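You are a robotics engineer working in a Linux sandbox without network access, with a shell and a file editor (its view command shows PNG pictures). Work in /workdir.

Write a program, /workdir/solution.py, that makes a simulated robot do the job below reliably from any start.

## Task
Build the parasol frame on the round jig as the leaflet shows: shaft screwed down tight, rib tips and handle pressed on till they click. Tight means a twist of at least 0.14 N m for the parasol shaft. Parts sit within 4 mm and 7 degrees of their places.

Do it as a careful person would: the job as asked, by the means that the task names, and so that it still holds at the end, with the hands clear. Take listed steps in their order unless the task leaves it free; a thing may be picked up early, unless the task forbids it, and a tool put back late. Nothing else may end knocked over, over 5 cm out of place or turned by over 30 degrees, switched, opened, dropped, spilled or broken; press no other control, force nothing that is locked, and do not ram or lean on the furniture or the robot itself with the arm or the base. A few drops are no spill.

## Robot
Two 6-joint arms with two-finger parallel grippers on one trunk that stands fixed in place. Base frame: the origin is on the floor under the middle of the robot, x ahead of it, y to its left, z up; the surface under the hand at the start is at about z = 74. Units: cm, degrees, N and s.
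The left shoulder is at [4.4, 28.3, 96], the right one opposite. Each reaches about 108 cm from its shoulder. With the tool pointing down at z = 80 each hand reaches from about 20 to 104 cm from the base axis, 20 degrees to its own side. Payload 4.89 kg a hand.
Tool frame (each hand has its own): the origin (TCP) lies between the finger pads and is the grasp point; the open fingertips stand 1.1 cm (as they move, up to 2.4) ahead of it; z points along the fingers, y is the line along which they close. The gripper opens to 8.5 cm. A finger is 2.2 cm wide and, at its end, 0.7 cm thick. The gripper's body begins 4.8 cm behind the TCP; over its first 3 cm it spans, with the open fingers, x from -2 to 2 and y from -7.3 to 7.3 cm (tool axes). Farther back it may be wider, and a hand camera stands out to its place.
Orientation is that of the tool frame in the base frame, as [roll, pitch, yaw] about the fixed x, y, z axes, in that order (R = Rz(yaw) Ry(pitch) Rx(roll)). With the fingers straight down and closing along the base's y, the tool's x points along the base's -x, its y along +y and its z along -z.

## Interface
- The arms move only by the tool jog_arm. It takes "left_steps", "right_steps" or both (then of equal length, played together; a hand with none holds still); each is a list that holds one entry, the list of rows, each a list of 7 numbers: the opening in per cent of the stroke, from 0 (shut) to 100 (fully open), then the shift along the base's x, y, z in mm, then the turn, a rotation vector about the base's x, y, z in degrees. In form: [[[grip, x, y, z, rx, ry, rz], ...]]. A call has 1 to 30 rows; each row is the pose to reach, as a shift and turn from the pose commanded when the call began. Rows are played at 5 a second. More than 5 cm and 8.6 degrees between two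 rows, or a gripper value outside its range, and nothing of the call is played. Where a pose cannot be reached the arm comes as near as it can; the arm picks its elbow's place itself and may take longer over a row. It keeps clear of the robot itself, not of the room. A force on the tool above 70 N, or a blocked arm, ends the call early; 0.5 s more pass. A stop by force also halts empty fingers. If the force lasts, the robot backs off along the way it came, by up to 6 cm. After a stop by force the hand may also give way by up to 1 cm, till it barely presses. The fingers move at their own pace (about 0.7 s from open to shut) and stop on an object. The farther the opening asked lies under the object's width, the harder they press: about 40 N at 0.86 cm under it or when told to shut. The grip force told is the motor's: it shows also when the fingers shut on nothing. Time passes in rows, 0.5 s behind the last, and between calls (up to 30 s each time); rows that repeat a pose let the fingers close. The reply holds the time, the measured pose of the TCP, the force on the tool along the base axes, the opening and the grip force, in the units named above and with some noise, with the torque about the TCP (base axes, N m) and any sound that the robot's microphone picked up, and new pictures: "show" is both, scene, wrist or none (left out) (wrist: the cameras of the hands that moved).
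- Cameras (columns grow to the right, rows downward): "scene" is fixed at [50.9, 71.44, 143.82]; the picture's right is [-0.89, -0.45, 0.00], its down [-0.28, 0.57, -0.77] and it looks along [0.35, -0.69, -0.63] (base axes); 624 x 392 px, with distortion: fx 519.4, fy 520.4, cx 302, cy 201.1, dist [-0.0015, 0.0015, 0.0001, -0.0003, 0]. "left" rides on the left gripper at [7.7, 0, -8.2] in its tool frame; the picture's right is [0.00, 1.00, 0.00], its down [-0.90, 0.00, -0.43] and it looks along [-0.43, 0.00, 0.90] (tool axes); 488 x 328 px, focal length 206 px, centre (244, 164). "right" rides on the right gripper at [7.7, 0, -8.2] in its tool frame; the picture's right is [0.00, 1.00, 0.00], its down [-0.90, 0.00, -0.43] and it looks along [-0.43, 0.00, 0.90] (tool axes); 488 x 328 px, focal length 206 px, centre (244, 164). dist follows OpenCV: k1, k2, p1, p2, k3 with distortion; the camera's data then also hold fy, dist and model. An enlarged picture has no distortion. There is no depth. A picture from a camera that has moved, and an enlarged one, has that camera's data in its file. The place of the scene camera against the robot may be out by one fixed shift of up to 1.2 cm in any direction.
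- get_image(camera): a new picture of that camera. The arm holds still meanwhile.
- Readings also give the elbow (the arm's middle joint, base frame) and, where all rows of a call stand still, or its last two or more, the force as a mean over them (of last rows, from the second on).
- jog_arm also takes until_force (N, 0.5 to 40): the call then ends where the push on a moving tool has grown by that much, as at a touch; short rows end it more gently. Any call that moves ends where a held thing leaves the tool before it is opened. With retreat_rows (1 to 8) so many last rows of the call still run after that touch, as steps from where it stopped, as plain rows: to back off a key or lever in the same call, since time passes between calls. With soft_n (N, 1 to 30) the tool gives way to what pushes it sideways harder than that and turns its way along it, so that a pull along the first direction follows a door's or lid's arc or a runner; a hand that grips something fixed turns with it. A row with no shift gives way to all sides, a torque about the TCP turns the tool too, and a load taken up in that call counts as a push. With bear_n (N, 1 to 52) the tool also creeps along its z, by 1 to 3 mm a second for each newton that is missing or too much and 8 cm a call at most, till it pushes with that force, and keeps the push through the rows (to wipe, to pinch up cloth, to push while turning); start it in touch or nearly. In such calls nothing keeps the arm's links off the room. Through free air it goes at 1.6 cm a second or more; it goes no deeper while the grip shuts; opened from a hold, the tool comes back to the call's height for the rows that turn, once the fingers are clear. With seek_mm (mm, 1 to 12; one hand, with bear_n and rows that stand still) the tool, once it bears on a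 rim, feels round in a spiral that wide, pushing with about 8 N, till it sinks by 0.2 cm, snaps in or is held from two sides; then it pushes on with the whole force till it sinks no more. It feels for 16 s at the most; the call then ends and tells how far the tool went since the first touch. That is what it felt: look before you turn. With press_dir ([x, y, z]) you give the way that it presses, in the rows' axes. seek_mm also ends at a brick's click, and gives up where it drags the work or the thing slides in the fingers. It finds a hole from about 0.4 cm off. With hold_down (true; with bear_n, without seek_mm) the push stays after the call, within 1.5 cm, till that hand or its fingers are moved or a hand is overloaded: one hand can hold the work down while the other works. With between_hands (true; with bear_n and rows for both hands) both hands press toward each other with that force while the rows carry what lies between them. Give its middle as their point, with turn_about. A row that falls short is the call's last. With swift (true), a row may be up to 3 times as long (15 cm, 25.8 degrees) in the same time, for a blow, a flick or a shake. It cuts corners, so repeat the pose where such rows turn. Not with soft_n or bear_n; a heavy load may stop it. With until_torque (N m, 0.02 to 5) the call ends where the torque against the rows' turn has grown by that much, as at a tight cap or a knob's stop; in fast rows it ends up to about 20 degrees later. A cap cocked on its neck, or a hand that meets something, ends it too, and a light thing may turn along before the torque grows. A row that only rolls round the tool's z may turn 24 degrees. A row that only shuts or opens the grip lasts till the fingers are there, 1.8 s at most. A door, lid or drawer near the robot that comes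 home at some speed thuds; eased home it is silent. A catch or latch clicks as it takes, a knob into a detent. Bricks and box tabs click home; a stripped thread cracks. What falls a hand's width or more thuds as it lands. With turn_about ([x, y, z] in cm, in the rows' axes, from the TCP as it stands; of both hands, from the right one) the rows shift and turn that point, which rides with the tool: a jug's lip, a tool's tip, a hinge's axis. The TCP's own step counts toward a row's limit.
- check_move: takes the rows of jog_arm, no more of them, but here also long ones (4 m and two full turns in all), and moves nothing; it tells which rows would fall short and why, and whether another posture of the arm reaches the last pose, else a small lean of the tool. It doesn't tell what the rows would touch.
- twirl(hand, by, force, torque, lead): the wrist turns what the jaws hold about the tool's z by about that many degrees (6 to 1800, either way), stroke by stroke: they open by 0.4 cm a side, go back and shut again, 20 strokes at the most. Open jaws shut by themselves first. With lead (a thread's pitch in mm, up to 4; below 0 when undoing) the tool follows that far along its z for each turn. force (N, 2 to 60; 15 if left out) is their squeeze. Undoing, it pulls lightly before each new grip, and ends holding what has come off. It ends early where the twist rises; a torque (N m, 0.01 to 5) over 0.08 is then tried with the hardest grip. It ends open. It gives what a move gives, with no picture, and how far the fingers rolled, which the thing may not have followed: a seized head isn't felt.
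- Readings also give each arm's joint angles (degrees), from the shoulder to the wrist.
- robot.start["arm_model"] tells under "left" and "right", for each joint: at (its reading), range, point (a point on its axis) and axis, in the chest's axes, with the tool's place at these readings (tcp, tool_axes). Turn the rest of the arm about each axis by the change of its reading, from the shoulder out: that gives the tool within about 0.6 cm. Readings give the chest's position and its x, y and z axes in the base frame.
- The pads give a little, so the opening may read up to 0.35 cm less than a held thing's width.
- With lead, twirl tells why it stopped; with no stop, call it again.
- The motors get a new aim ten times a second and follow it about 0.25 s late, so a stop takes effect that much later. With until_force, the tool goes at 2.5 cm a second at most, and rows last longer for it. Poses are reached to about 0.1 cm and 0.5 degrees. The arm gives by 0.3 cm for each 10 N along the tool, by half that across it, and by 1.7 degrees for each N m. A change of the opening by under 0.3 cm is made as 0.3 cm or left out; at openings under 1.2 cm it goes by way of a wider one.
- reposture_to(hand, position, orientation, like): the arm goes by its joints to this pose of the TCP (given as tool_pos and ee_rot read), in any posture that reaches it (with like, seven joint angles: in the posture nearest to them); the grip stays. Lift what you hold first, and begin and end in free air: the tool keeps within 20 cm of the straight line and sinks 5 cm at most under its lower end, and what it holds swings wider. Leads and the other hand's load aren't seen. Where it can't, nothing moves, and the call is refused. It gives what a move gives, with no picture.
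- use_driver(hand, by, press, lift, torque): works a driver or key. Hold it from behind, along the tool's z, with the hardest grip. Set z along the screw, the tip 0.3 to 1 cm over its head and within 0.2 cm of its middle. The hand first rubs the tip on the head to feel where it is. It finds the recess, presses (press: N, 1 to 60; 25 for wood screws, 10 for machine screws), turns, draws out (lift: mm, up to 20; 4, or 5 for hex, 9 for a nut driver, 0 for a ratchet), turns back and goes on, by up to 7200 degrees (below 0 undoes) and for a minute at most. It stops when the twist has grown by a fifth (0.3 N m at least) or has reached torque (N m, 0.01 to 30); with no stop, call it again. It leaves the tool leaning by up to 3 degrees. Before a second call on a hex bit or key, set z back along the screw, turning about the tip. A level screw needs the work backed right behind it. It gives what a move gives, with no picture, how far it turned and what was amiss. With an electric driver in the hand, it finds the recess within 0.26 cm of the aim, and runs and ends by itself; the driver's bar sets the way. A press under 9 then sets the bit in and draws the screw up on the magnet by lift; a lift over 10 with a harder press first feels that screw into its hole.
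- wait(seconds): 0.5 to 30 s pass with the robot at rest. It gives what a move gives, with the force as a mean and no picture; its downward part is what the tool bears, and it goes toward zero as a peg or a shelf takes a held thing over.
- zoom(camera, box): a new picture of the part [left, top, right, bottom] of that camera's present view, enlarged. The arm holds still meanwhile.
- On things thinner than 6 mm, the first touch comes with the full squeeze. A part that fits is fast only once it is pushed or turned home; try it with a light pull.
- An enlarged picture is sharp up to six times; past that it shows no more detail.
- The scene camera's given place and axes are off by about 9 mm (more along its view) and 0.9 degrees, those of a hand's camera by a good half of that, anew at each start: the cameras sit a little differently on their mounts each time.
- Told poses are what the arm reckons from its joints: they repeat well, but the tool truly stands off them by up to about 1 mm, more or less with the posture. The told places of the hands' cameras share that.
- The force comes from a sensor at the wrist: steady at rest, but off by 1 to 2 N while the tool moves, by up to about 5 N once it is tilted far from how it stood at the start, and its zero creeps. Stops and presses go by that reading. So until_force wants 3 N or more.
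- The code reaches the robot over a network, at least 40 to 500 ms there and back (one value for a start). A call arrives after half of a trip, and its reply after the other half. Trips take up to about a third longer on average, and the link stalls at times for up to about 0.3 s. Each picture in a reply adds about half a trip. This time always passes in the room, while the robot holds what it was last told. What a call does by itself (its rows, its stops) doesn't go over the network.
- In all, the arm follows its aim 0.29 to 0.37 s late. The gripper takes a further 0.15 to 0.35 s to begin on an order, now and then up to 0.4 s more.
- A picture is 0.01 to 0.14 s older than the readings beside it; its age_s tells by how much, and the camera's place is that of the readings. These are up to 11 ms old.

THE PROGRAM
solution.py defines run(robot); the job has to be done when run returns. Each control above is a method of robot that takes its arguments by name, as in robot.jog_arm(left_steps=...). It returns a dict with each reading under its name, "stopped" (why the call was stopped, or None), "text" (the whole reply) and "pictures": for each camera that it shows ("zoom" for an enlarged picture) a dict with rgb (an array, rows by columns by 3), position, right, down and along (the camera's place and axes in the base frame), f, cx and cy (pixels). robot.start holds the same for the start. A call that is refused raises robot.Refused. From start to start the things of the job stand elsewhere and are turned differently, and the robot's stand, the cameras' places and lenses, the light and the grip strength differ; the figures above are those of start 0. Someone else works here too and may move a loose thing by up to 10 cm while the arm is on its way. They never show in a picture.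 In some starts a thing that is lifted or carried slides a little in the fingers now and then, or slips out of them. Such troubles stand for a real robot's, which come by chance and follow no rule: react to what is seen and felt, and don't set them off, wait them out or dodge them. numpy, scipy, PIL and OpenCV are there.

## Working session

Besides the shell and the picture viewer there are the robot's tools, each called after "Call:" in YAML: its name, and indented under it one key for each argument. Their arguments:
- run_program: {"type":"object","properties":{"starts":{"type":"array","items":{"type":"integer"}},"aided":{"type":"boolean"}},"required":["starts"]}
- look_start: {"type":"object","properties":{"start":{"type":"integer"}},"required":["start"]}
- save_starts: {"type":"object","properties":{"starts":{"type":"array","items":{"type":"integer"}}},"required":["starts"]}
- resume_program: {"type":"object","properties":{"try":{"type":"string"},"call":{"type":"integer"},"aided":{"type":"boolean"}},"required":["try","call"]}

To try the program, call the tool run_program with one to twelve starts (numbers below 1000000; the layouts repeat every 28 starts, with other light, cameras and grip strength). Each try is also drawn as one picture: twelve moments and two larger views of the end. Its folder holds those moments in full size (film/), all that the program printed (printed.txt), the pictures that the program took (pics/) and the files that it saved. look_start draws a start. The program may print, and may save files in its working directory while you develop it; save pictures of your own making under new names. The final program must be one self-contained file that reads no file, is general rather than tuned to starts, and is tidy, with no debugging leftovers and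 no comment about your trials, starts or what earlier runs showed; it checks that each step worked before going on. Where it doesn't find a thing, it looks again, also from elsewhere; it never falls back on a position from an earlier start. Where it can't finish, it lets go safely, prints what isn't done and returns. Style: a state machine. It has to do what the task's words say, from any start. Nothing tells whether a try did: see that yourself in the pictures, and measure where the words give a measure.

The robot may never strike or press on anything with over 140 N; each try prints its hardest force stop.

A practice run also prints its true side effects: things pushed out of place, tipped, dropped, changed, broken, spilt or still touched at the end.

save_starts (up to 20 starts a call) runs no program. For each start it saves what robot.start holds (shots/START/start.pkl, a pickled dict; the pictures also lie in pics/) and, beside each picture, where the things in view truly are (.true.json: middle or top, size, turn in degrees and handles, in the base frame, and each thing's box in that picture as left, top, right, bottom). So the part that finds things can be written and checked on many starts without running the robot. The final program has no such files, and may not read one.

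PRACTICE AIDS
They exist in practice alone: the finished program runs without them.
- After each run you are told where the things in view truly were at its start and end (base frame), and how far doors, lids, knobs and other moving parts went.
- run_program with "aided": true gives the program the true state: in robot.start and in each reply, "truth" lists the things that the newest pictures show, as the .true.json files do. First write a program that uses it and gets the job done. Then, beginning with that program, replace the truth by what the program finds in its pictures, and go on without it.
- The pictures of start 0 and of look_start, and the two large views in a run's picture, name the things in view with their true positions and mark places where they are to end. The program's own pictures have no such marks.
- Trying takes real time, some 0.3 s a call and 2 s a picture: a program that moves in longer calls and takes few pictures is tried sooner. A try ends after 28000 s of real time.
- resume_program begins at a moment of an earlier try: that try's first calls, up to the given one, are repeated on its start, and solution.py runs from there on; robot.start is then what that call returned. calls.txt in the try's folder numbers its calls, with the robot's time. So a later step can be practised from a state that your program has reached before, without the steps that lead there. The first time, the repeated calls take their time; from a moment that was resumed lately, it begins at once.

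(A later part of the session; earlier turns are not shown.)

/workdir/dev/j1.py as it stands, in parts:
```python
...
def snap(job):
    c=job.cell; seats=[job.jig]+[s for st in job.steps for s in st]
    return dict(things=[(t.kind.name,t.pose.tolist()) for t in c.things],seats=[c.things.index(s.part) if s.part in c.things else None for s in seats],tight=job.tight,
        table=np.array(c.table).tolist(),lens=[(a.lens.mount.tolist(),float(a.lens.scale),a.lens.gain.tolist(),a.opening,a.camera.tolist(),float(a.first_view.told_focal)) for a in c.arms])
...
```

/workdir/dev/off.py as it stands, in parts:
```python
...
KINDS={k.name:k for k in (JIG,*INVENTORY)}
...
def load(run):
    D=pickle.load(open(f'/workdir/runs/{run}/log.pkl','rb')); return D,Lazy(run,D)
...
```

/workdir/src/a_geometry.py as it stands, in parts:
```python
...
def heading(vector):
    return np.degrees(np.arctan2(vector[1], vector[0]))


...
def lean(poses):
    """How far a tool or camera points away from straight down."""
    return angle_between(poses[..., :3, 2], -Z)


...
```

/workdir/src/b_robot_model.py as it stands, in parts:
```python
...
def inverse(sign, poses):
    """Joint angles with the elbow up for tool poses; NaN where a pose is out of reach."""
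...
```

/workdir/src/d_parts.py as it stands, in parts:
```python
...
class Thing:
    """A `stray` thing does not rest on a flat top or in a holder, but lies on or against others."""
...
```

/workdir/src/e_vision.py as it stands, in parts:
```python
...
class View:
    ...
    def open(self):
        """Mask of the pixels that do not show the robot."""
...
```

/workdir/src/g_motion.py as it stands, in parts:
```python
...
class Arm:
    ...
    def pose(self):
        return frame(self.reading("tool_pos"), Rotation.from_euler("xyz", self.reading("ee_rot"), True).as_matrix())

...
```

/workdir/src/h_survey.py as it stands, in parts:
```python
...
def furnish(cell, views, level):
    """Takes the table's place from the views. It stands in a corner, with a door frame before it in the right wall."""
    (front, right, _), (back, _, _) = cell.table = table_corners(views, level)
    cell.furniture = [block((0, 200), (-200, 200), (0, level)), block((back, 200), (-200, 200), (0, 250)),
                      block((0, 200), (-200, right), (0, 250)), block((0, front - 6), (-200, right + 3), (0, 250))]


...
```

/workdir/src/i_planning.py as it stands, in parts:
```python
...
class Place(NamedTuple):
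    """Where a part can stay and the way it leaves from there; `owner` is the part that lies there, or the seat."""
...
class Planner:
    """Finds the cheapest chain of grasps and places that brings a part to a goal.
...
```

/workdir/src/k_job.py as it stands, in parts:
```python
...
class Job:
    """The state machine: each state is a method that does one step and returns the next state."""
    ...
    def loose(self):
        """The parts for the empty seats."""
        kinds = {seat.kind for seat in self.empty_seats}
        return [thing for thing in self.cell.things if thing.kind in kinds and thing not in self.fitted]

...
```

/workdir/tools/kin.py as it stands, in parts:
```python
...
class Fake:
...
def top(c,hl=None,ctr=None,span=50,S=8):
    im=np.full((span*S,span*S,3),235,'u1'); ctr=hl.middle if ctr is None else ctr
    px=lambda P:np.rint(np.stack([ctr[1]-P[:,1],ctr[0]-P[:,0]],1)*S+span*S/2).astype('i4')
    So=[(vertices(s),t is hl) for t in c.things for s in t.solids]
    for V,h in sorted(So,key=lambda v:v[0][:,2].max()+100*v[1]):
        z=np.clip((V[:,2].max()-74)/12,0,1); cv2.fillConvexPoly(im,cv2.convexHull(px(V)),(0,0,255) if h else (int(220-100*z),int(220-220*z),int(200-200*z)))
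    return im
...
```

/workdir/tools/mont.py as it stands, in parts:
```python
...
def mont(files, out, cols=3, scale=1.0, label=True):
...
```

Call:
run_program:
  starts: [14,15,16,17,18,19,20,21,22,23,24,25]
  aided: false

```text
start 14: the program ran to its end; ended at 2260 s after 901 calls; force stops 0; side effects: none; picture: runs/023_start14/film.png
truly, at the start (base frame, cm): red crown middle [76.1, -31.2, 76.8], turned -73.0 degrees; parasol rib middle [87.9, 16.5, 78.2], turned -7.0 degrees; parasol rib middle [87.5, 13.4, 78.2], turned -7.0 degrees; parasol rib middle [87.1, 10.4, 78.2], turned -7.0 degrees; parasol rib middle [86.7, 7.3, 78.2], turned -7.0 degrees; parasol rib middle [86.3, 4.2, 78.2], turned -7.0 degrees; parasol rib middle [85.9, 1.1, 78.2], turned -7.0 degrees; keeper disc middle [88.3, -53.0, 74.4], turned -180.0 degrees; red runner middle [68.2, -26.4, 75.6], turned 117.0 degrees; red rib tip middle [72.8, -43.5, 75.2], turned -89.0 degrees; red rib tip middle [72.9, -46.6, 75.2], turned -89.0 degrees; red rib tip middle [72.9, -49.7, 75.2], turned -89.0 degrees; red rib tip middle [73.0, -52.8, 75.2], turned -89.0 degrees; red rib tip middle [73.1, -55.9, 75.2], turned -89.0 degrees; red rib tip middle [73.1, -59.0, 75.2], turned -89.0 degrees; parasol shaft middle [89.5, -43.3, 81.9], turned -127.0 degrees
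truly, at the end (base frame, cm): red crown middle [87.2, -14.0, 78.4], turned -150.0 degrees; parasol rib middle [95.7, -9.1, 80.7], turned 30.0 degrees; parasol rib middle [95.7, -18.9, 80.7], turned -30.0 degrees; parasol rib middle [87.2, -4.2, 80.7], turned 90.0 degrees; parasol rib middle [87.2, -23.8, 80.7], turned -90.0 degrees; parasol rib middle [78.8, -9.1, 80.7], turned 150.0 degrees; parasol rib middle [78.7, -18.9, 80.7], turned -150.0 degrees; keeper disc middle [87.3, -14.1, 79.5], turned -58.0 degrees; red runner middle [87.2, -14.1, 85.5], turned 112.0 degrees; red rib tip middle [103.3, -23.2, 82.8], turned -114.0 degrees; red rib tip middle [87.2, -32.6, 82.8], turned 180.0 degrees; red rib tip middle [87.2, 4.5, 82.7], turned -5.0 degrees; red rib tip middle [103.3, -4.7, 82.8], turned -81.0 degrees; red rib tip middle [71.2, -23.3, 82.7], turned 121.0 degrees; red rib tip middle [71.2, -4.7, 82.7], turned 60.0 degrees; parasol shaft middle [87.2, -14.0, 87.4], turned 139.0 degrees
PICK: the runner is not where it was seen
The parasol frame is built.
t 2260.2 calls 901 cpu 159 MB 306

start 15: the program ran to its end; ended at 2984 s after 1213 calls; force stops 0; side effects: none; picture: runs/023_start15/film.png
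truly, at the start (base frame, cm): red crown middle [81.7, -29.3, 76.8], turned -106.0 degrees; parasol rib middle [75.7, 31.9, 78.2], turned 23.0 degrees; parasol rib middle [76.9, 29.0, 78.2], turned 23.0 degrees; parasol rib middle [78.1, 26.1, 78.2], turned 23.0 degrees; parasol rib middle [79.3, 23.3, 78.2], turned 23.0 degrees; parasol rib middle [80.5, 20.4, 78.2], turned 23.0 degrees; parasol rib middle [81.7, 17.5, 78.2], turned 23.0 degrees; keeper disc middle [68.8, -21.3, 74.4], turned -126.0 degrees; red runner middle [100.1, -43.6, 75.6], turned 13.0 degrees; red rib tip middle [66.1, -32.1, 75.2], turned -74.0 degrees; red rib tip middle [67.0, -35.1, 75.2], turned -74.0 degrees; red rib tip middle [67.8, -38.1, 75.2], turned -74.0 degrees; red rib tip middle [68.7, -41.0, 75.2], turned -74.0 degrees; red rib tip middle [69.5, -44.0, 75.2], turned -74.0 degrees; red rib tip middle [70.4, -47.0, 75.2], turned -74.0 degrees; parasol shaft middle [84.6, -50.1, 81.9], turned -81.0 degrees
truly, at the end (base frame, cm): red crown middle [82.2, -9.0, 78.4], turned -30.0 degrees; parasol rib middle [73.8, -13.9, 80.7], turned -150.0 degrees; parasol rib middle [82.2, 0.8, 80.7], turned 90.0 degrees; parasol rib middle [73.8, -4.1, 80.7], turned 150.0 degrees; parasol rib middle [90.7, -4.1, 80.7], turned 30.0 degrees; parasol rib middle [82.2, -18.8, 80.7], turned -90.0 degrees; parasol rib middle [90.7, -13.9, 80.7], turned -30.0 degrees; keeper disc middle [82.2, -8.9, 79.5], turned 109.0 degrees; red runner middle [82.2, -9.0, 85.5], turned 128.0 degrees; red rib tip middle [66.1, 0.2, 82.7], turned -153.0 degrees; red rib tip middle [98.3, 0.4, 82.8], turned -48.0 degrees; red rib tip middle [66.2, -18.3, 82.7], turned 120.0 degrees; red rib tip middle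 [82.2, -27.5, 82.8], turned -180.0 degrees; red rib tip middle [82.2, 9.6, 82.8], turned -51.0 degrees; red rib tip middle [98.3, -18.3, 82.8], turned -106.0 degrees; parasol shaft middle [82.2, -9.0, 87.4], turned 168.0 degrees
INSERT: the rib does not go in
PICK: the rib has left the fingers
INSERT: the right arm stopped on its way: stopped in row 3 (right hand): the held thing left the tool; the commanded pose is now the measured one
INSERT: the right arm stopped on its way: stopped in row 5 (right hand): the held thing left the tool; the commanded pose is now the measured one
INSERT: the right arm stopped on its way: stopped in row 1 (right hand): the held thing left the tool; the commanded pose is now the measured one
INSERT: the right arm stopped on its way: stopped in row 3 (right hand): the held thing left the tool; the commanded pose is now the measured one
The parasol frame is built.
t 2983.5 calls 1213 cpu 217 MB 324

start 16: the program ran to its end; ended at 1601 s after 581 calls; force stops 0; side effects: none; picture: runs/023_start16/film.png
truly, at the start (base frame, cm): red crown middle [80.4, -13.1, 76.8], turned 23.0 degrees; parasol rib middle [74.9, 34.1, 78.2], turned 25.0 degrees; parasol rib middle [76.2, 31.3, 78.2], turned 25.0 degrees; parasol rib middle [77.5, 28.5, 78.2], turned 25.0 degrees; parasol rib middle [78.8, 25.6, 78.2], turned 25.0 degrees; parasol rib middle [80.1, 22.8, 78.2], turned 25.0 degrees; parasol rib middle [81.4, 20.0, 78.2], turned 25.0 degrees; keeper disc middle [109.4, -27.3, 74.4], turned -60.0 degrees; red runner middle [78.2, -19.5, 75.6], turned -108.0 degrees; red rib tip middle [76.9, -27.0, 75.2], turned -89.0 degrees; red rib tip middle [77.0, -30.1, 75.2], turned -89.0 degrees; red rib tip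 middle [77.0, -33.2, 75.2], turned -89.0 degrees; red rib tip middle [77.1, -36.3, 75.2], turned -89.0 degrees; red rib tip middle [77.1, -39.4, 75.2], turned -89.0 degrees; red rib tip middle [77.1, -42.5, 75.2], turned -89.0 degrees; parasol shaft middle [97.8, -25.7, 81.9], turned -53.0 degrees
truly, at the end (base frame, cm): red crown middle [82.2, 1.0, 78.4], turned 89.0 degrees; parasol rib middle [82.3, 10.8, 80.7], turned 90.0 degrees; parasol rib middle [90.8, 5.9, 80.7], turned 30.0 degrees; parasol rib middle [73.7, -4.0, 80.7], turned -150.0 degrees; parasol rib middle [90.9, -4.0, 80.7], turned -30.0 degrees; parasol rib middle [82.2, -9.0, 80.7], turned -90.0 degrees; parasol rib middle [73.7, 5.9, 80.7], turned 150.0 degrees; keeper disc middle [109.4, -27.3, 74.4], turned -60.0 degrees; red runner middle [78.2, -19.5, 75.6], turned -108.0 degrees; red rib tip middle [76.9, -27.0, 75.2], turned -89.0 degrees; red rib tip middle [77.0, -30.1, 75.2], turned -89.0 degrees; red rib tip middle [77.0, -33.2, 75.2], turned -89.0 degrees; red rib tip middle [77.1, -36.3, 75.2], turned -89.0 degrees; red rib tip middle [77.1, -39.4, 75.2], turned -89.0 degrees; red rib tip middle [77.1, -42.5, 75.2], turned -89.0 degrees; parasol shaft middle [97.8, -25.7, 81.9], turned -53.0 degrees
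NUDGE: no hand reaches the keeper disc
NUDGE: no hand reaches the keeper disc
NUDGE: no hand reaches the keeper disc
NUDGE: no hand reaches the keeper disc
NUDGE: no hand reaches the keeper disc
NUDGE: no hand reaches the keeper disc
NUDGE: no hand reaches the keeper disc
NUDGE: no hand reaches the keeper disc
Not done: keeper disc, shaft, runner, handle, rib tip, rib tip, rib tip, rib tip, rib tip, rib tip, tightening the shaft
t 1601.0 calls 581 cpu 227 MB 432

start 17: the program ran to its end; ended at 3465 s after 1399 calls; force stops 0; side effects: none; picture: runs/023_start17/film.png
truly, at the start (base frame, cm): red crown middle [81.1, -21.9, 76.8], turned -124.0 degrees; parasol rib middle [93.3, 34.0, 78.2], turned -36.0 degrees; parasol rib middle [91.4, 31.5, 78.2], turned -36.0 degrees; parasol rib middle [89.6, 29.0, 78.2], turned -36.0 degrees; parasol rib middle [87.8, 26.5, 78.2], turned -36.0 degrees; parasol rib middle [86.0, 23.9, 78.2], turned -36.0 degrees; parasol rib middle [84.1, 21.4, 78.2], turned -36.0 degrees; keeper disc middle [69.0, -12.8, 74.4], turned -14.0 degrees; red runner middle [80.4, -30.1, 75.6], turned 153.0 degrees; red rib tip middle [71.1, -29.7, 75.2], turned -78.0 degrees; red rib tip middle [71.8, -32.7, 75.2], turned -78.0 degrees; red rib tip middle [72.5, -35.8, 75.2], turned -78.0 degrees; red rib tip middle [73.1, -38.8, 75.2], turned -78.0 degrees; red rib tip middle [73.8, -41.8, 75.2], turned -78.0 degrees; red rib tip middle [74.4, -44.9, 75.2], turned -78.0 degrees; parasol shaft middle [89.4, -43.4, 81.9], turned -87.0 degrees
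truly, at the end (base frame, cm): red crown middle [82.2, -4.0, 78.4], turned -150.0 degrees; parasol rib middle [82.2, -13.8, 80.7], turned -90.0 degrees; parasol rib middle [90.8, 0.9, 80.7], turned 30.0 degrees; parasol rib middle [90.7, -8.9, 80.7], turned -30.0 degrees; parasol rib middle [82.2, 5.8, 80.7], turned 90.0 degrees; parasol rib middle [73.8, 0.9, 80.7], turned 150.0 degrees; parasol rib middle [73.7, -8.9, 80.7], turned -150.0 degrees; keeper disc middle [82.3, -4.0, 79.5], turned -162.0 degrees; red runner middle [82.2, -4.0, 85.5], turned 135.0 degrees; red rib tip middle [66.2, -13.3, 82.7], turned 120.0 degrees; red rib tip middle [82.2, -22.5, 82.8], turned 180.0 degrees; red rib tip middle [98.3, -13.3, 82.8], turned -114.0 degrees; red rib tip middle [96.9, -6.0, 74.5], turned -112.0 degrees; red rib tip middle [82.1, 14.6, 82.8], turned -5.0 degrees; red rib tip middle [98.3, 5.3, 82.8], turned -65.0 degrees; parasol shaft middle [82.2, -4.0, 87.4], turned -12.0 degrees
INSERT: the crown does not go in
INSERT: the crown does not go in
PICK: the runner is not where it was seen
PICK: the left arm has no free way to [ 42.  30. 106.]
INSERT: the right arm stopped on its way: stopped in row 3 (right hand): the held thing left the tool; the commanded pose is now the measured one
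NUDGE: no hand reaches the rib tip
PICK: the rib tip is not where it was seen
NUDGE: no hand reaches the rib tip
NUDGE: no hand reaches the rib tip
NUDGE: no hand reaches the rib tip
NUDGE: no hand reaches the rib tip
NUDGE: no hand reaches the rib tip
NUDGE: no hand reaches the rib tip
Not done: rib tip
t 3464.6 calls 1399 cpu 381 MB 415

start 18: the program ran to its end; ended at 2263 s after 830 calls; force stops 0; side effects: none; picture: runs/023_start18/film.png
truly, at the start (base frame, cm): red crown middle [84.2, -51.0, 76.8], turned 115.0 degrees; parasol rib middle [96.2, 31.3, 78.2], turned -33.0 degrees; parasol rib middle [94.6, 28.7, 78.2], turned -33.0 degrees; parasol rib middle [92.9, 26.1, 78.2], turned -33.0 degrees; parasol rib middle [91.2, 23.4, 78.2], turned -33.0 degrees; parasol rib middle [89.5, 20.8, 78.2], turned -33.0 degrees; parasol rib middle [87.9, 18.2, 78.2], turned -33.0 degrees; keeper disc middle [72.2, -17.4, 74.4], turned 63.0 degrees; red runner middle [87.7, -13.5, 75.6], turned -163.0 degrees; red rib tip middle [72.7, -26.5, 75.2], turned -61.0 degrees; red rib tip middle [74.2, -29.2, 75.2], turned -61.0 degrees; red rib tip middle [75.7, -31.9, 75.2], turned -61.0 degrees; red rib tip middle [77.2, -34.6, 75.2], turned -61.0 degrees; red rib tip middle [78.8, -37.3, 75.2], turned -61.0 degrees; red rib tip middle [80.3, -40.0, 75.2], turned -61.0 degrees; parasol shaft middle [90.5, -36.5, 81.9], turned -104.0 degrees
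truly, at the end (base frame, cm): red crown middle [87.2, 1.0, 78.4], turned -150.0 degrees; parasol rib middle [95.8, 5.9, 80.7], turned 30.0 degrees; parasol rib middle [78.8, 5.9, 80.7], turned 151.0 degrees; parasol rib middle [87.2, -8.8, 80.7], turned -90.0 degrees; parasol rib middle [95.7, -3.9, 80.7], turned -30.0 degrees; parasol rib middle [78.8, -3.9, 80.7], turned -150.0 degrees; parasol rib middle [87.2, 10.8, 80.7], turned 91.0 degrees; keeper disc middle [87.2, 1.0, 79.5], turned 76.0 degrees; red runner middle [87.3, 1.0, 85.5], turned 130.0 degrees; red rib tip middle [87.1, 19.6, 82.8], turned 1.0 degrees; red rib tip middle [71.2, 10.2, 82.7], turned 55.0 degrees; red rib tip middle [103.3, 10.3, 82.8], turned -65.0 degrees; red rib tip middle [103.3, -8.3, 82.8], turned -99.0 degrees; red rib tip middle [87.2, -17.5, 82.7], turned -174.0 degrees; red rib tip middle [71.2, -8.3, 82.7], turned 121.0 degrees; parasol shaft middle [87.2, 1.0, 87.4], turned -99.0 degrees
The parasol frame is built.
t 2262.6 calls 830 cpu 119 MB 272

start 19: the program ran to its end; ended at 2416 s after 885 calls; force stops 0; side effects: none; picture: runs/023_start19/film.png
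truly, at the start (base frame, cm): red crown middle [73.6, -33.7, 76.8], turned 129.0 degrees; parasol rib middle [78.3, 22.0, 78.2], turned -8.0 degrees; parasol rib middle [77.9, 18.9, 78.2], turned -8.0 degrees; parasol rib middle [77.5, 15.8, 78.2], turned -8.0 degrees; parasol rib middle [77.1, 12.8, 78.2], turned -8.0 degrees; parasol rib middle [76.7, 9.7, 78.2], turned -8.0 degrees; parasol rib middle [76.3, 6.6, 78.2], turned -8.0 degrees; keeper disc middle [84.9, -44.3, 74.4], turned -134.0 degrees; red runner middle [78.0, -26.5, 75.6], turned 146.0 degrees; red rib tip middle [71.5, -43.2, 75.2], turned -79.0 degrees; red rib tip middle [72.1, -46.3, 75.2], turned -79.0 degrees; red rib tip middle [72.7, -49.3, 75.2], turned -79.0 degrees; red rib tip middle [73.3, -52.4, 75.2], turned -79.0 degrees; red rib tip middle [73.9, -55.4, 75.2], turned -79.0 degrees; red rib tip middle [74.5, -58.5, 75.2], turned -79.0 degrees; parasol shaft middle [96.5, -55.3, 81.9], turned -105.0 degrees
truly, at the end (base frame, cm): red crown middle [87.2, -14.0, 78.4], turned -150.0 degrees; parasol rib middle [95.8, -9.1, 80.7], turned 30.0 degrees; parasol rib middle [95.7, -18.9, 80.7], turned -30.0 degrees; parasol rib middle [87.2, -4.2, 80.7], turned 91.0 degrees; parasol rib middle [87.2, -23.8, 80.7], turned -90.0 degrees; parasol rib middle [78.8, -9.1, 80.7], turned 150.0 degrees; parasol rib middle [78.7, -18.9, 80.7], turned -150.0 degrees; keeper disc middle [87.3, -14.0, 79.5], turned -133.0 degrees; red runner middle [87.3, -14.0, 85.5], turned 166.0 degrees; red rib tip middle [103.3, -23.3, 82.8], turned -108.0 degrees; red rib tip middle [103.3, -4.7, 82.8], turned -80.0 degrees; red rib tip middle [87.1, 4.6, 82.8], turned -5.0 degrees; red rib tip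 middle [87.2, -32.5, 82.8], turned -180.0 degrees; red rib tip middle [71.2, -23.2, 82.7], turned 119.0 degrees; red rib tip middle [71.2, -4.7, 82.7], turned 60.0 degrees; parasol shaft middle [87.2, -14.0, 87.4], turned -43.0 degrees
The parasol frame is built.
t 2415.6 calls 885 cpu 135 MB 273

start 20: the program ran to its end; ended at 2303 s after 916 calls; force stops 0; side effects: none; picture: runs/023_start20/film.png
truly, at the start (base frame, cm): red crown middle [78.5, -54.1, 76.8], turned -30.0 degrees; parasol rib middle [71.3, 33.8, 78.2], turned 12.0 degrees; parasol rib middle [72.0, 30.8, 78.2], turned 12.0 degrees; parasol rib middle [72.6, 27.8, 78.2], turned 12.0 degrees; parasol rib middle [73.2, 24.7, 78.2], turned 12.0 degrees; parasol rib middle [73.8, 21.7, 78.2], turned 12.0 degrees; parasol rib middle [74.5, 18.7, 78.2], turned 12.0 degrees; keeper disc middle [88.8, -19.8, 74.4], turned -101.0 degrees; red runner middle [75.8, -38.6, 75.6], turned -80.0 degrees; red rib tip middle [67.7, -28.9, 75.2], turned -83.0 degrees; red rib tip middle [68.1, -31.9, 75.2], turned -83.0 degrees; red rib tip middle [68.5, -35.0, 75.2], turned -83.0 degrees; red rib tip middle [68.9, -38.1, 75.2], turned -83.0 degrees; red rib tip middle [69.3, -41.2, 75.2], turned -83.0 degrees; red rib tip middle [69.7, -44.2, 75.2], turned -83.0 degrees; parasol shaft middle [90.1, -45.5, 81.9], turned -110.0 degrees
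truly, at the end (base frame, cm): red crown middle [82.2, -4.0, 78.4], turned 150.0 degrees; parasol rib middle [82.2, 5.8, 80.7], turned 90.0 degrees; parasol rib middle [90.8, -8.9, 80.7], turned -30.0 degrees; parasol rib middle [73.8, -8.9, 80.7], turned -150.0 degrees; parasol rib middle [90.7, 0.9, 80.7], turned 30.0 degrees; parasol rib middle [73.8, 0.9, 80.7], turned 150.0 degrees; parasol rib middle [82.2, -13.8, 80.7], turned -90.0 degrees; keeper disc middle [82.2, -3.9, 79.5], turned 96.0 degrees; red runner middle [82.3, -4.0, 85.5], turned 92.0 degrees; red rib tip middle [98.4, -13.2, 82.8], turned -114.0 degrees; red rib tip middle [82.2, -22.5, 82.8], turned -180.0 degrees; red rib tip middle [98.3, 5.3, 82.8], turned -66.0 degrees; red rib tip middle [82.1, 14.5, 82.8], turned -27.0 degrees; red rib tip middle [66.2, -13.3, 82.7], turned 120.0 degrees; red rib tip middle [66.2, 5.2, 82.7], turned 60.0 degrees; parasol shaft middle [82.2, -4.0, 87.4], turned -116.0 degrees
PICK: the rib has left the fingers
The parasol frame is built.
t 2303.4 calls 916 cpu 166 MB 327

start 21: the program ran to its end; ended at 2350 s after 806 calls; force stops 1, the hardest at 82 N; side effects: none; picture: runs/023_start21/film.png
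truly, at the start (base frame, cm): red crown middle [88.9, -26.8, 76.8], turned -22.0 degrees; parasol rib middle [76.7, 27.5, 78.2], turned -3.0 degrees; parasol rib middle [76.6, 24.4, 78.2], turned -3.0 degrees; parasol rib middle [76.4, 21.3, 78.2], turned -3.0 degrees; parasol rib middle [76.2, 18.2, 78.2], turned -3.0 degrees; parasol rib middle [76.0, 15.1, 78.2], turned -3.0 degrees; parasol rib middle [75.8, 12.0, 78.2], turned -3.0 degrees; keeper disc middle [68.9, -21.8, 74.4], turned 111.0 degrees; red runner middle [67.7, -12.2, 75.6], turned 31.0 degrees; red rib tip middle [65.7, -33.5, 75.2], turned -82.0 degrees; red rib tip middle [66.1, -36.6, 75.2], turned -82.0 degrees; red rib tip middle [66.6, -39.7, 75.2], turned -82.0 degrees; red rib tip middle [67.0, -42.7, 75.2], turned -82.0 degrees; red rib tip middle [67.5, -45.8, 75.2], turned -82.0 degrees; red rib tip middle [67.9, -48.9, 75.2], turned -82.0 degrees; parasol shaft middle [96.8, -46.8, 81.9], turned -53.0 degrees
truly, at the end (base frame, cm): red crown middle [82.2, -9.0, 78.4], turned 30.0 degrees; parasol rib middle [73.7, -13.9, 80.7], turned -150.0 degrees; parasol rib middle [82.2, 0.8, 80.7], turned 90.0 degrees; parasol rib middle [90.7, -13.9, 80.7], turned -30.0 degrees; parasol rib middle [90.7, -4.1, 80.7], turned 30.0 degrees; parasol rib middle [82.2, -18.8, 80.7], turned -90.0 degrees; parasol rib middle [73.8, -4.1, 80.7], turned 150.0 degrees; keeper disc middle [82.2, -9.0, 79.5], turned 138.0 degrees; red runner middle [82.3, -9.0, 85.5], turned 171.0 degrees; red rib tip middle [66.2, -18.3, 82.7], turned 121.0 degrees; red rib tip middle [82.2, -27.6, 82.8], turned 180.0 degrees; red rib tip middle [98.3, -18.3, 82.8], turned -98.0 degrees; red rib tip middle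 [98.3, 0.3, 82.8], turned -65.0 degrees; red rib tip middle [82.1, 9.5, 82.8], turned 1.0 degrees; red rib tip middle [66.2, 0.3, 82.7], turned 47.0 degrees; parasol shaft middle [82.2, -9.0, 87.4], turned 55.0 degrees
The parasol frame is built.
t 2349.5 calls 806 cpu 157 MB 277

start 22: the program ran to its end; ended at 2308 s after 808 calls; force stops 0; side effects: none; picture: runs/023_start22/film.png
truly, at the start (base frame, cm): red crown middle [103.6, -32.9, 76.8], turned 88.0 degrees; parasol rib middle [78.9, 28.1, 78.2], turned 18.0 degrees; parasol rib middle [79.9, 25.1, 78.2], turned 18.0 degrees; parasol rib middle [80.9, 22.2, 78.2], turned 18.0 degrees; parasol rib middle [81.8, 19.2, 78.2], turned 18.0 degrees; parasol rib middle [82.8, 16.3, 78.2], turned 18.0 degrees; parasol rib middle [83.7, 13.3, 78.2], turned 18.0 degrees; keeper disc middle [72.4, -18.4, 74.4], turned 136.0 degrees; red runner middle [97.0, -43.3, 75.6], turned 140.0 degrees; red rib tip middle [70.1, -28.8, 75.2], turned -101.0 degrees; red rib tip middle [69.5, -31.8, 75.2], turned -101.0 degrees; red rib tip middle [68.9, -34.9, 75.2], turned -101.0 degrees; red rib tip middle [68.3, -37.9, 75.2], turned -101.0 degrees; red rib tip middle [67.7, -41.0, 75.2], turned -101.0 degrees; red rib tip middle [67.1, -44.0, 75.2], turned -101.0 degrees; parasol shaft middle [79.3, -42.4, 81.9], turned -88.0 degrees
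truly, at the end (base frame, cm): red crown middle [82.2, -4.0, 78.4], turned 30.0 degrees; parasol rib middle [82.2, 5.8, 80.7], turned 90.0 degrees; parasol rib middle [73.8, -8.9, 80.7], turned -150.0 degrees; parasol rib middle [90.7, -8.9, 80.7], turned -30.0 degrees; parasol rib middle [73.8, 0.9, 80.7], turned 150.0 degrees; parasol rib middle [90.8, 0.9, 80.7], turned 30.0 degrees; parasol rib middle [82.2, -13.8, 80.7], turned -90.0 degrees; keeper disc middle [82.3, -4.0, 79.5], turned 75.0 degrees; red runner middle [82.2, -4.0, 85.5], turned -106.0 degrees; red rib tip middle [66.1, 5.2, 82.7], turned 60.0 degrees; red rib tip middle [82.2, -22.5, 82.8], turned -180.0 degrees; red rib tip middle [82.2, 14.6, 82.8], turned -6.0 degrees; red rib tip middle [98.3, 5.3, 82.8], turned -65.0 degrees; red rib tip middle [98.3, -13.3, 82.8], turned -114.0 degrees; red rib tip middle [66.2, -13.4, 82.7], turned 120.0 degrees; parasol shaft middle [82.2, -4.0, 87.4], turned 45.0 degrees
The parasol frame is built.
t 2307.7 calls 808 cpu 127 MB 273

start 23: the program ran to its end; ended at 2432 s after 900 calls; force stops 0; side effects: none; picture: runs/023_start23/film.png
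truly, at the start (base frame, cm): red crown middle [84.2, -54.0, 76.8], turned -86.0 degrees; parasol rib middle [85.6, 31.0, 78.2], turned -8.0 degrees; parasol rib middle [85.2, 28.0, 78.2], turned -8.0 degrees; parasol rib middle [84.8, 24.9, 78.2], turned -8.0 degrees; parasol rib middle [84.4, 21.8, 78.2], turned -8.0 degrees; parasol rib middle [83.9, 18.8, 78.2], turned -8.0 degrees; parasol rib middle [83.5, 15.7, 78.2], turned -8.0 degrees; keeper disc middle [82.1, -46.7, 74.4], turned 164.0 degrees; red runner middle [89.0, -17.6, 75.6], turned 19.0 degrees; red rib tip middle [69.9, -33.8, 75.2], turned -89.0 degrees; red rib tip middle [70.0, -36.9, 75.2], turned -89.0 degrees; red rib tip middle [70.1, -40.0, 75.2], turned -89.0 degrees; red rib tip middle [70.1, -43.1, 75.2], turned -89.0 degrees; red rib tip middle [70.2, -46.2, 75.2], turned -89.0 degrees; red rib tip middle [70.2, -49.3, 75.2], turned -89.0 degrees; parasol shaft middle [94.8, -37.9, 81.9], turned -90.0 degrees
truly, at the end (base frame, cm): red crown middle [82.2, -4.0, 78.4], turned 90.0 degrees; parasol rib middle [73.7, -8.8, 80.7], turned -150.0 degrees; parasol rib middle [82.2, -13.8, 80.7], turned -90.0 degrees; parasol rib middle [90.7, -8.9, 80.7], turned -30.0 degrees; parasol rib middle [90.8, 0.9, 80.7], turned 30.0 degrees; parasol rib middle [82.3, 5.8, 80.7], turned 90.0 degrees; parasol rib middle [73.7, 0.8, 80.7], turned 151.0 degrees; keeper disc middle [82.2, -3.9, 79.5], turned 66.0 degrees; red runner middle [82.3, -4.0, 85.5], turned -75.0 degrees; red rib tip middle [82.3, -22.5, 82.8], turned -179.0 degrees; red rib tip middle [98.3, -13.2, 82.8], turned -114.0 degrees; red rib tip middle [98.3, 5.3, 82.8], turned -66.0 degrees; red rib tip middle [66.1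, 5.1, 82.7], turned 61.0 degrees; red rib tip middle [82.2, 14.6, 82.8], turned -5.0 degrees; red rib tip middle [66.1, -13.2, 82.7], turned 120.0 degrees; parasol shaft middle [82.2, -4.0, 87.4], turned -71.0 degrees
INSERT: the right arm stopped on its way: stopped in row 8 (right hand): the held thing left the tool; the commanded pose is now the measured one
The parasol frame is built.
t 2431.8 calls 900 cpu 168 MB 326

start 24: the program ran to its end; ended at 3351 s after 1272 calls; force stops 0; side effects: none; picture: runs/023_start24/film.png
truly, at the start (base frame, cm): red crown middle [78.1, -23.5, 76.8], turned 60.0 degrees; parasol rib middle [81.0, 27.1, 78.2], turned 4.0 degrees; parasol rib middle [81.2, 24.0, 78.2], turned 4.0 degrees; parasol rib middle [81.5, 20.9, 78.2], turned 4.0 degrees; parasol rib middle [81.7, 17.8, 78.2], turned 4.0 degrees; parasol rib middle [81.9, 14.7, 78.2], turned 4.0 degrees; parasol rib middle [82.2, 11.6, 78.2], turned 4.0 degrees; keeper disc middle [92.7, -26.8, 74.4], turned -70.0 degrees; red runner middle [86.5, -18.6, 75.6], turned -166.0 degrees; red rib tip middle [72.3, -33.3, 75.2], turned -88.0 degrees; red rib tip middle [72.4, -36.4, 75.2], turned -88.0 degrees; red rib tip middle [72.5, -39.5, 75.2], turned -88.0 degrees; red rib tip middle [72.6, -42.6, 75.2], turned -88.0 degrees; red rib tip middle [72.6, -45.7, 75.2], turned -88.0 degrees; red rib tip middle [72.7, -48.8, 75.2], turned -88.0 degrees; parasol shaft middle [102.4, -41.5, 81.9], turned -124.0 degrees
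truly, at the end (base frame, cm): red crown middle [87.2, -4.0, 78.4], turned 150.0 degrees; parasol rib middle [87.2, 5.8, 80.7], turned 90.0 degrees; parasol rib middle [78.8, -8.9, 80.7], turned -150.0 degrees; parasol rib middle [95.7, -8.9, 80.7], turned -30.0 degrees; parasol rib middle [95.7, 0.9, 80.7], turned 30.0 degrees; parasol rib middle [78.7, 0.9, 80.7], turned 151.0 degrees; parasol rib middle [87.2, -13.8, 80.7], turned -90.0 degrees; keeper disc middle [87.2, -3.9, 79.5], turned 167.0 degrees; red runner middle [87.2, -3.9, 85.5], turned -98.0 degrees; red rib tip middle [103.3, 5.3, 82.8], turned -54.0 degrees; red rib tip middle [87.2, 14.6, 82.8], turned -6.0 degrees; red rib tip middle [103.3, -13.2, 82.8], turned -107.0 degrees; red rib tip middle [87.3, -22.5, 82.8], turned -169.0 degrees; red rib tip middle [71.1, 5.1, 82.7], turned 61.0 degrees; red rib tip middle [71.2, -13.2, 82.7], turned -92.0 degrees; parasol shaft middle [87.2, -4.0, 87.4], turned -62.0 degrees
PICK: the rib has left the fingers
PICK: the rib has left the fingers
PICK: the rib has left the fingers
The parasol frame is built.
t 3350.4 calls 1272 cpu 249 MB 328

start 25: the program ran to its end; ended at 2349 s after 963 calls; force stops 0; side effects: none; picture: runs/023_start25/film.png
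truly, at the start (base frame, cm): red crown middle [93.3, -27.6, 76.8], turned 59.0 degrees; parasol rib middle [84.4, 24.1, 78.2], turned 11.0 degrees; parasol rib middle [85.0, 21.0, 78.2], turned 11.0 degrees; parasol rib middle [85.6, 18.0, 78.2], turned 11.0 degrees; parasol rib middle [86.2, 15.0, 78.2], turned 11.0 degrees; parasol rib middle [86.8, 11.9, 78.2], turned 11.0 degrees; parasol rib middle [87.5, 8.9, 78.2], turned 11.0 degrees; keeper disc middle [70.4, -9.3, 74.4], turned 123.0 degrees; red runner middle [71.2, -20.8, 75.6], turned 110.0 degrees; red rib tip middle [71.7, -31.6, 75.2], turned -60.0 degrees; red rib tip middle [73.2, -34.3, 75.2], turned -60.0 degrees; red rib tip middle [74.8, -37.0, 75.2], turned -60.0 degrees; red rib tip middle [76.3, -39.6, 75.2], turned -60.0 degrees; red rib tip middle [77.9, -42.3, 75.2], turned -60.0 degrees; red rib tip middle [79.4, -45.0, 75.2], turned -60.0 degrees; parasol shaft middle [92.1, -50.8, 81.9], turned -67.0 degrees
truly, at the end (base frame, cm): red crown middle [87.2, -9.0, 78.4], turned 150.0 degrees; parasol rib middle [78.8, -13.9, 80.7], turned -150.0 degrees; parasol rib middle [87.3, 0.8, 80.7], turned 90.0 degrees; parasol rib middle [95.7, -13.9, 80.7], turned -30.0 degrees; parasol rib middle [95.7, -4.1, 80.7], turned 30.0 degrees; parasol rib middle [78.8, -4.1, 80.7], turned 150.0 degrees; parasol rib middle [87.2, -18.8, 80.7], turned -90.0 degrees; keeper disc middle [87.2, -9.0, 79.5], turned -24.0 degrees; red runner middle [87.3, -9.0, 85.5], turned -3.0 degrees; red rib tip middle [103.3, 0.3, 82.8], turned -80.0 degrees; red rib tip middle [71.1, 0.2, 82.7], turned 68.0 degrees; red rib tip middle [87.2, 9.5, 82.8], turned -5.0 degrees; red rib tip middle [87.3, -27.6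, 82.8], turned -180.0 degrees; red rib tip middle [103.3, -18.2, 82.8], turned -107.0 degrees; red rib tip middle [71.2, -18.3, 82.7], turned 135.0 degrees; parasol shaft middle [87.2, -9.0, 87.4], turned -28.0 degrees
PICK: the rib has left the fingers
PICK: the rib tip is not where it was seen
The parasol frame is built.
t 2348.9 calls 963 cpu 173 MB 326
```

```bash
cd /workdir && ls runs/023_start16 runs/023_start21 && grep -n "stopped" runs/023_start21/trace.txt | grep -v "changed by as" | cut -c1-220
```

```text
runs/023_start16:
calls.txt
film
film.png
img0.bin
img1.bin
log.pkl
pics
printed.txt
solution.py
trace.txt

runs/023_start21:
calls.txt
film
film.png
img0.bin
img1.bin
log.pkl
pics
printed.txt
solution.py
trace.txt
753:     547 r 3  [67.35, -39.32, 77.45] F [-1.4, 1.0, 5.3] M [-0.06, -0.05, 0.01] w 0.92 41.5  stopped in row 2 (right hand): the force on the tool passed its limit 
```

View /workdir/runs/023_start16/film.png

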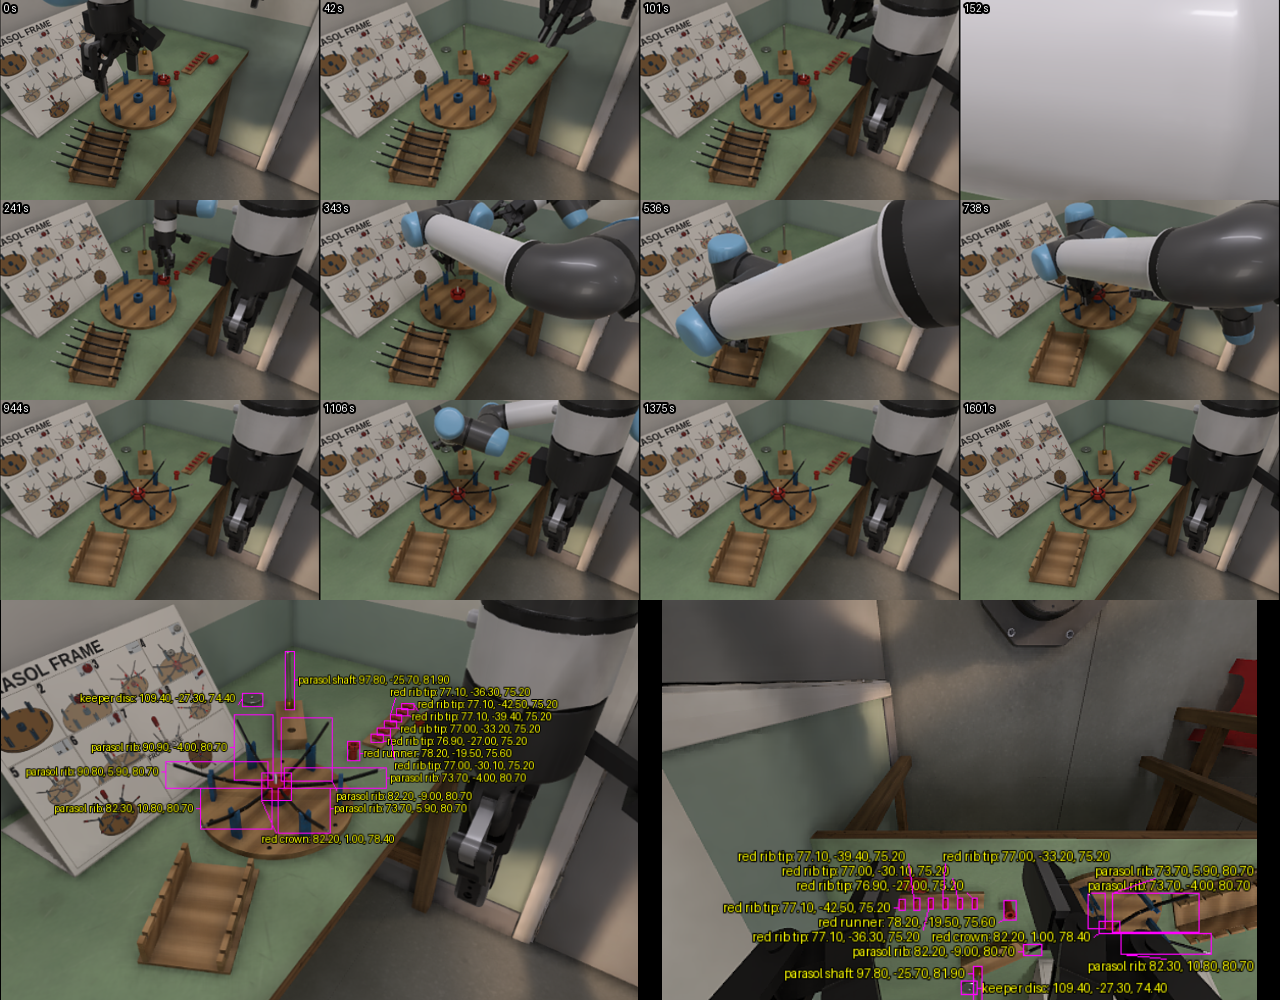

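```bash
cd /workdir && cat > tools/snap.py <<'E'
"""kinematic job from a logged state"""
exec(open('/workdir/tools/kin.py').read().split("if __name__")[0])
def from_snap(run,call=1e9):
    D=pickle.load(open(f'/workdir/runs/{run}/log.pkl','rb')); S=D['snaps'][max(k for k in D['snaps'] if k<=call) if call else min(D['snaps'])]
    job=Job(Fake(0)); c=job.cell; c.things=[Thing(KINDS[n],np.array(p)) for n,p in S['things']]; job.tight=S['tight']; job.roomy=True
    for s,i in zip([job.jig]+[s for st in job.steps for s in st],S['seats']): s.part=None if i is None else c.things[i]
    globals()['table_corners']=lambda v,l:tuple(np.array(S['table'])); furnish(c,None,S['table'][0][2]); return job
E
cat > tmp/b1.py <<'E'
exec(open('/workdir/tools/snap.py').read())
ims=[]
for run in('023_start16','023_start17'):
    job=from_snap(run); c=job.cell; p=job.loose[0]; print(run,p.kind.name,p.middle,job.jig.part.middle); ims.append(top(c,p))
    def cost():
        s=[Place(p.pose,owner=p)]; P=Planner(c,p.kind,s,[],s); L=P.first_leg
        return L and (round(P.cost,1),L.arm.side,lean(L.start.pose@L.grasp.pose).round(),heading((L.start.pose@L.grasp.pose)[:3,2]).round(),inverse(L.arm.sign,L.start.pose@L.grasp.pose).round())
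    print('all',cost()); T=list(c.things)
    for t in T:
        if t is not p and norm(t.middle-p.middle)<35:
            c.things=[x for x in T if x is not t]; r=cost()
            if r: print('  without',t.kind.name,t.middle,r)
    c.things=[p]; print('  alone',cost()); c.things=T
mont(ims,'/workdir/tmp/m.png',2,1.5)
E
OMP_NUM_THREADS=1 python3 tmp/b1.py; sed -n 742,760p runs/023_start21/trace.txt | cut -c1-200; grep -n "found\|!!" runs/023_start17/trace.txt | cut -c1-150
```

```text
023_start16 keeper disc [109.51 -27.45  74.87] [82.27  0.88 77.43]
all None
  without shaft [ 97.78 -25.79  81.92] (np.float64(12.2), 'right', np.float64(50.0), np.float64(26.0), array([ -5.,  84.,  31., 160.,  67., 159.]))
  alone (np.float64(12.2), 'right', np.float64(50.0), np.float64(26.0), array([ -5.,  84.,  31., 160.,  67., 159.]))
023_start17 rib tip [96.89 -5.97 74.38] [82.32 -4.   77.38]
all None
  alone (np.float64(10.9), 'right', np.float64(31.0), np.float64(-23.0), array([ 19.,  78.,  30., 131., 110.,  37.]))
  fit handle sup 0.86 seen 2.00 d [-0.03 -0.11  0.02 -0.08  0.22  0.  ]
PLAN call 541 t 1566.6
  leg right rib tip w 1.0 c 2.0 lean 1.0 26.0 [ 65.25 -39.78  75.4 ] [ 97.24 -17.6   82.21]
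PICK call 541 t 1566.6
     542 l 19  [41.96, 30.01, 105.96] F [0.6, -0.7, 0.2] M [0.12, 0.08, -0.01] w 4.72 0.1  
     543 r 24  [67.38, -39.55, 81.82] F [-0.4, 0.7, 1.0] M [-0.1, -0.04, 0.0] w 1.96 0.1  
     544 zoom right pic 139
  fit rib tip sup 0.89 seen 1.00 d [-0.02 -0.01 -0.01 -2.5  -0.   -0.03]
  fit rib tip sup 0.80 seen 1.00 d [ 0.   -0.    0.15 -0.51  0.02 -0.01]
     545 r 11 uf [67.25, -39.48, 78.04] F [-0.5, 1.2, 1.5] M [-0.16, -0.06, 0.0] w 1.96 0.0  
     546 r 15 uf [67.34, -39.37, 77.24] F [-0.3, 0.6, 1.4] M [-0.08, -0.04, 0.0] w 1.96 0.1  
     547 r 3  [67.35, -39.32, 77.45] F [-1.4, 1.0, 5.3] M [-0.06, -0.05, 0.01] w 0.92 41.5  stopped in row 2 (right hand): the force on the tool passed its limit 
     548 r 9 uf [67.34, -39.35, 80.97] F [-0.4, 0.4, 0.8] M [-0.06, -0.04, -0.02] w 0.92 41.8  
HOVER call 548 t 1591.6
INSERT call 548 t 1591.6
     549 r 7 uf [73.96, -35.41, 79.25] F [-0.8, 0.0, 0.7] M [-0.02, -0.11, -0.03] w 0.92 41.7  
     550 r 9 uf [89.02, -33.2, 81.45] F [-0.3, -0.1, 1.9] M [-0.04, 0.03, 0.0] w 0.92 41.4  
     551 r 10 uf [99.69, -19.62, 85.6] F [-0.6, -0.4, 2.3] M [-0.01, 0.04, 0.02] w 0.92 41.5  
     552 zoom right pic 140
196:  !! the crown does not go in
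259:  !! the crown does not go in
585:  found keeper disc (array([ 69.  , -12.83,  74.78]), 'flat', np.float64(0.0))
827:  !! the runner is not where it was seen
873:  found runner (array([ 83.26, -34.63,  75.53]), 'flat', np.float64(0.0))
945:  !! the left arm has no free way to [ 42.  30. 106.]
993:  found leaflet None
994:  found handle (array([ 69.62, -52.37,  75.33]), 'flat', np.float64(87.0))
1303:  !! the right arm stopped on its way: stopped in row 3 (right hand): the held thing left the tool; the commanded pose is now the measured one
1351:  found rib tip (array([96.98, -5.89, 74.4 ]), 'flat', np.float64(91.0))
1352:  found rib tip (array([ 73.86, -41.87,  75.26]), 'flat', np.float64(89.0))
1353:  found rib tip (array([ 71.24, -29.74,  75.23]), 'flat', np.float64(91.0))
1495:  !! no hand reaches the rib tip
1544:  found rib tip (array([95.48, -8.74, 81.91]), 'stray', np.float64(140.0))
1552:  !! the rib tip is not where it was seen
1599:  found rib tip (array([96.9 , -5.94, 74.41]), 'flat', np.float64(89.0))
1602:  !! no hand reaches the rib tip
1651:  found rib tip (array([96.92, -5.91, 74.38]), 'flat', np.float64(91.0))
1654:  !! no hand reaches the rib tip
1702:  found rib tip (array([96.86, -5.93, 74.46]), 'flat', np.float64(91.0))
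1705:  !! no hand reaches the rib tip
1752:  found rib tip (array([96.96, -5.95, 74.4 ]), 'flat', np.float64(91.0))
1755:  !! no hand reaches the rib tip
1803:  found rib tip (array([96.95, -5.95, 74.4 ]), 'flat', np.float64(89.0))
1806:  !! no hand reaches the rib tip
1855:  found leaflet None
1856:  found rib tip (array([96.89, -5.97, 74.38]), 'flat', np.float64(89.0))
1859:  !! no hand reaches the rib tip
```

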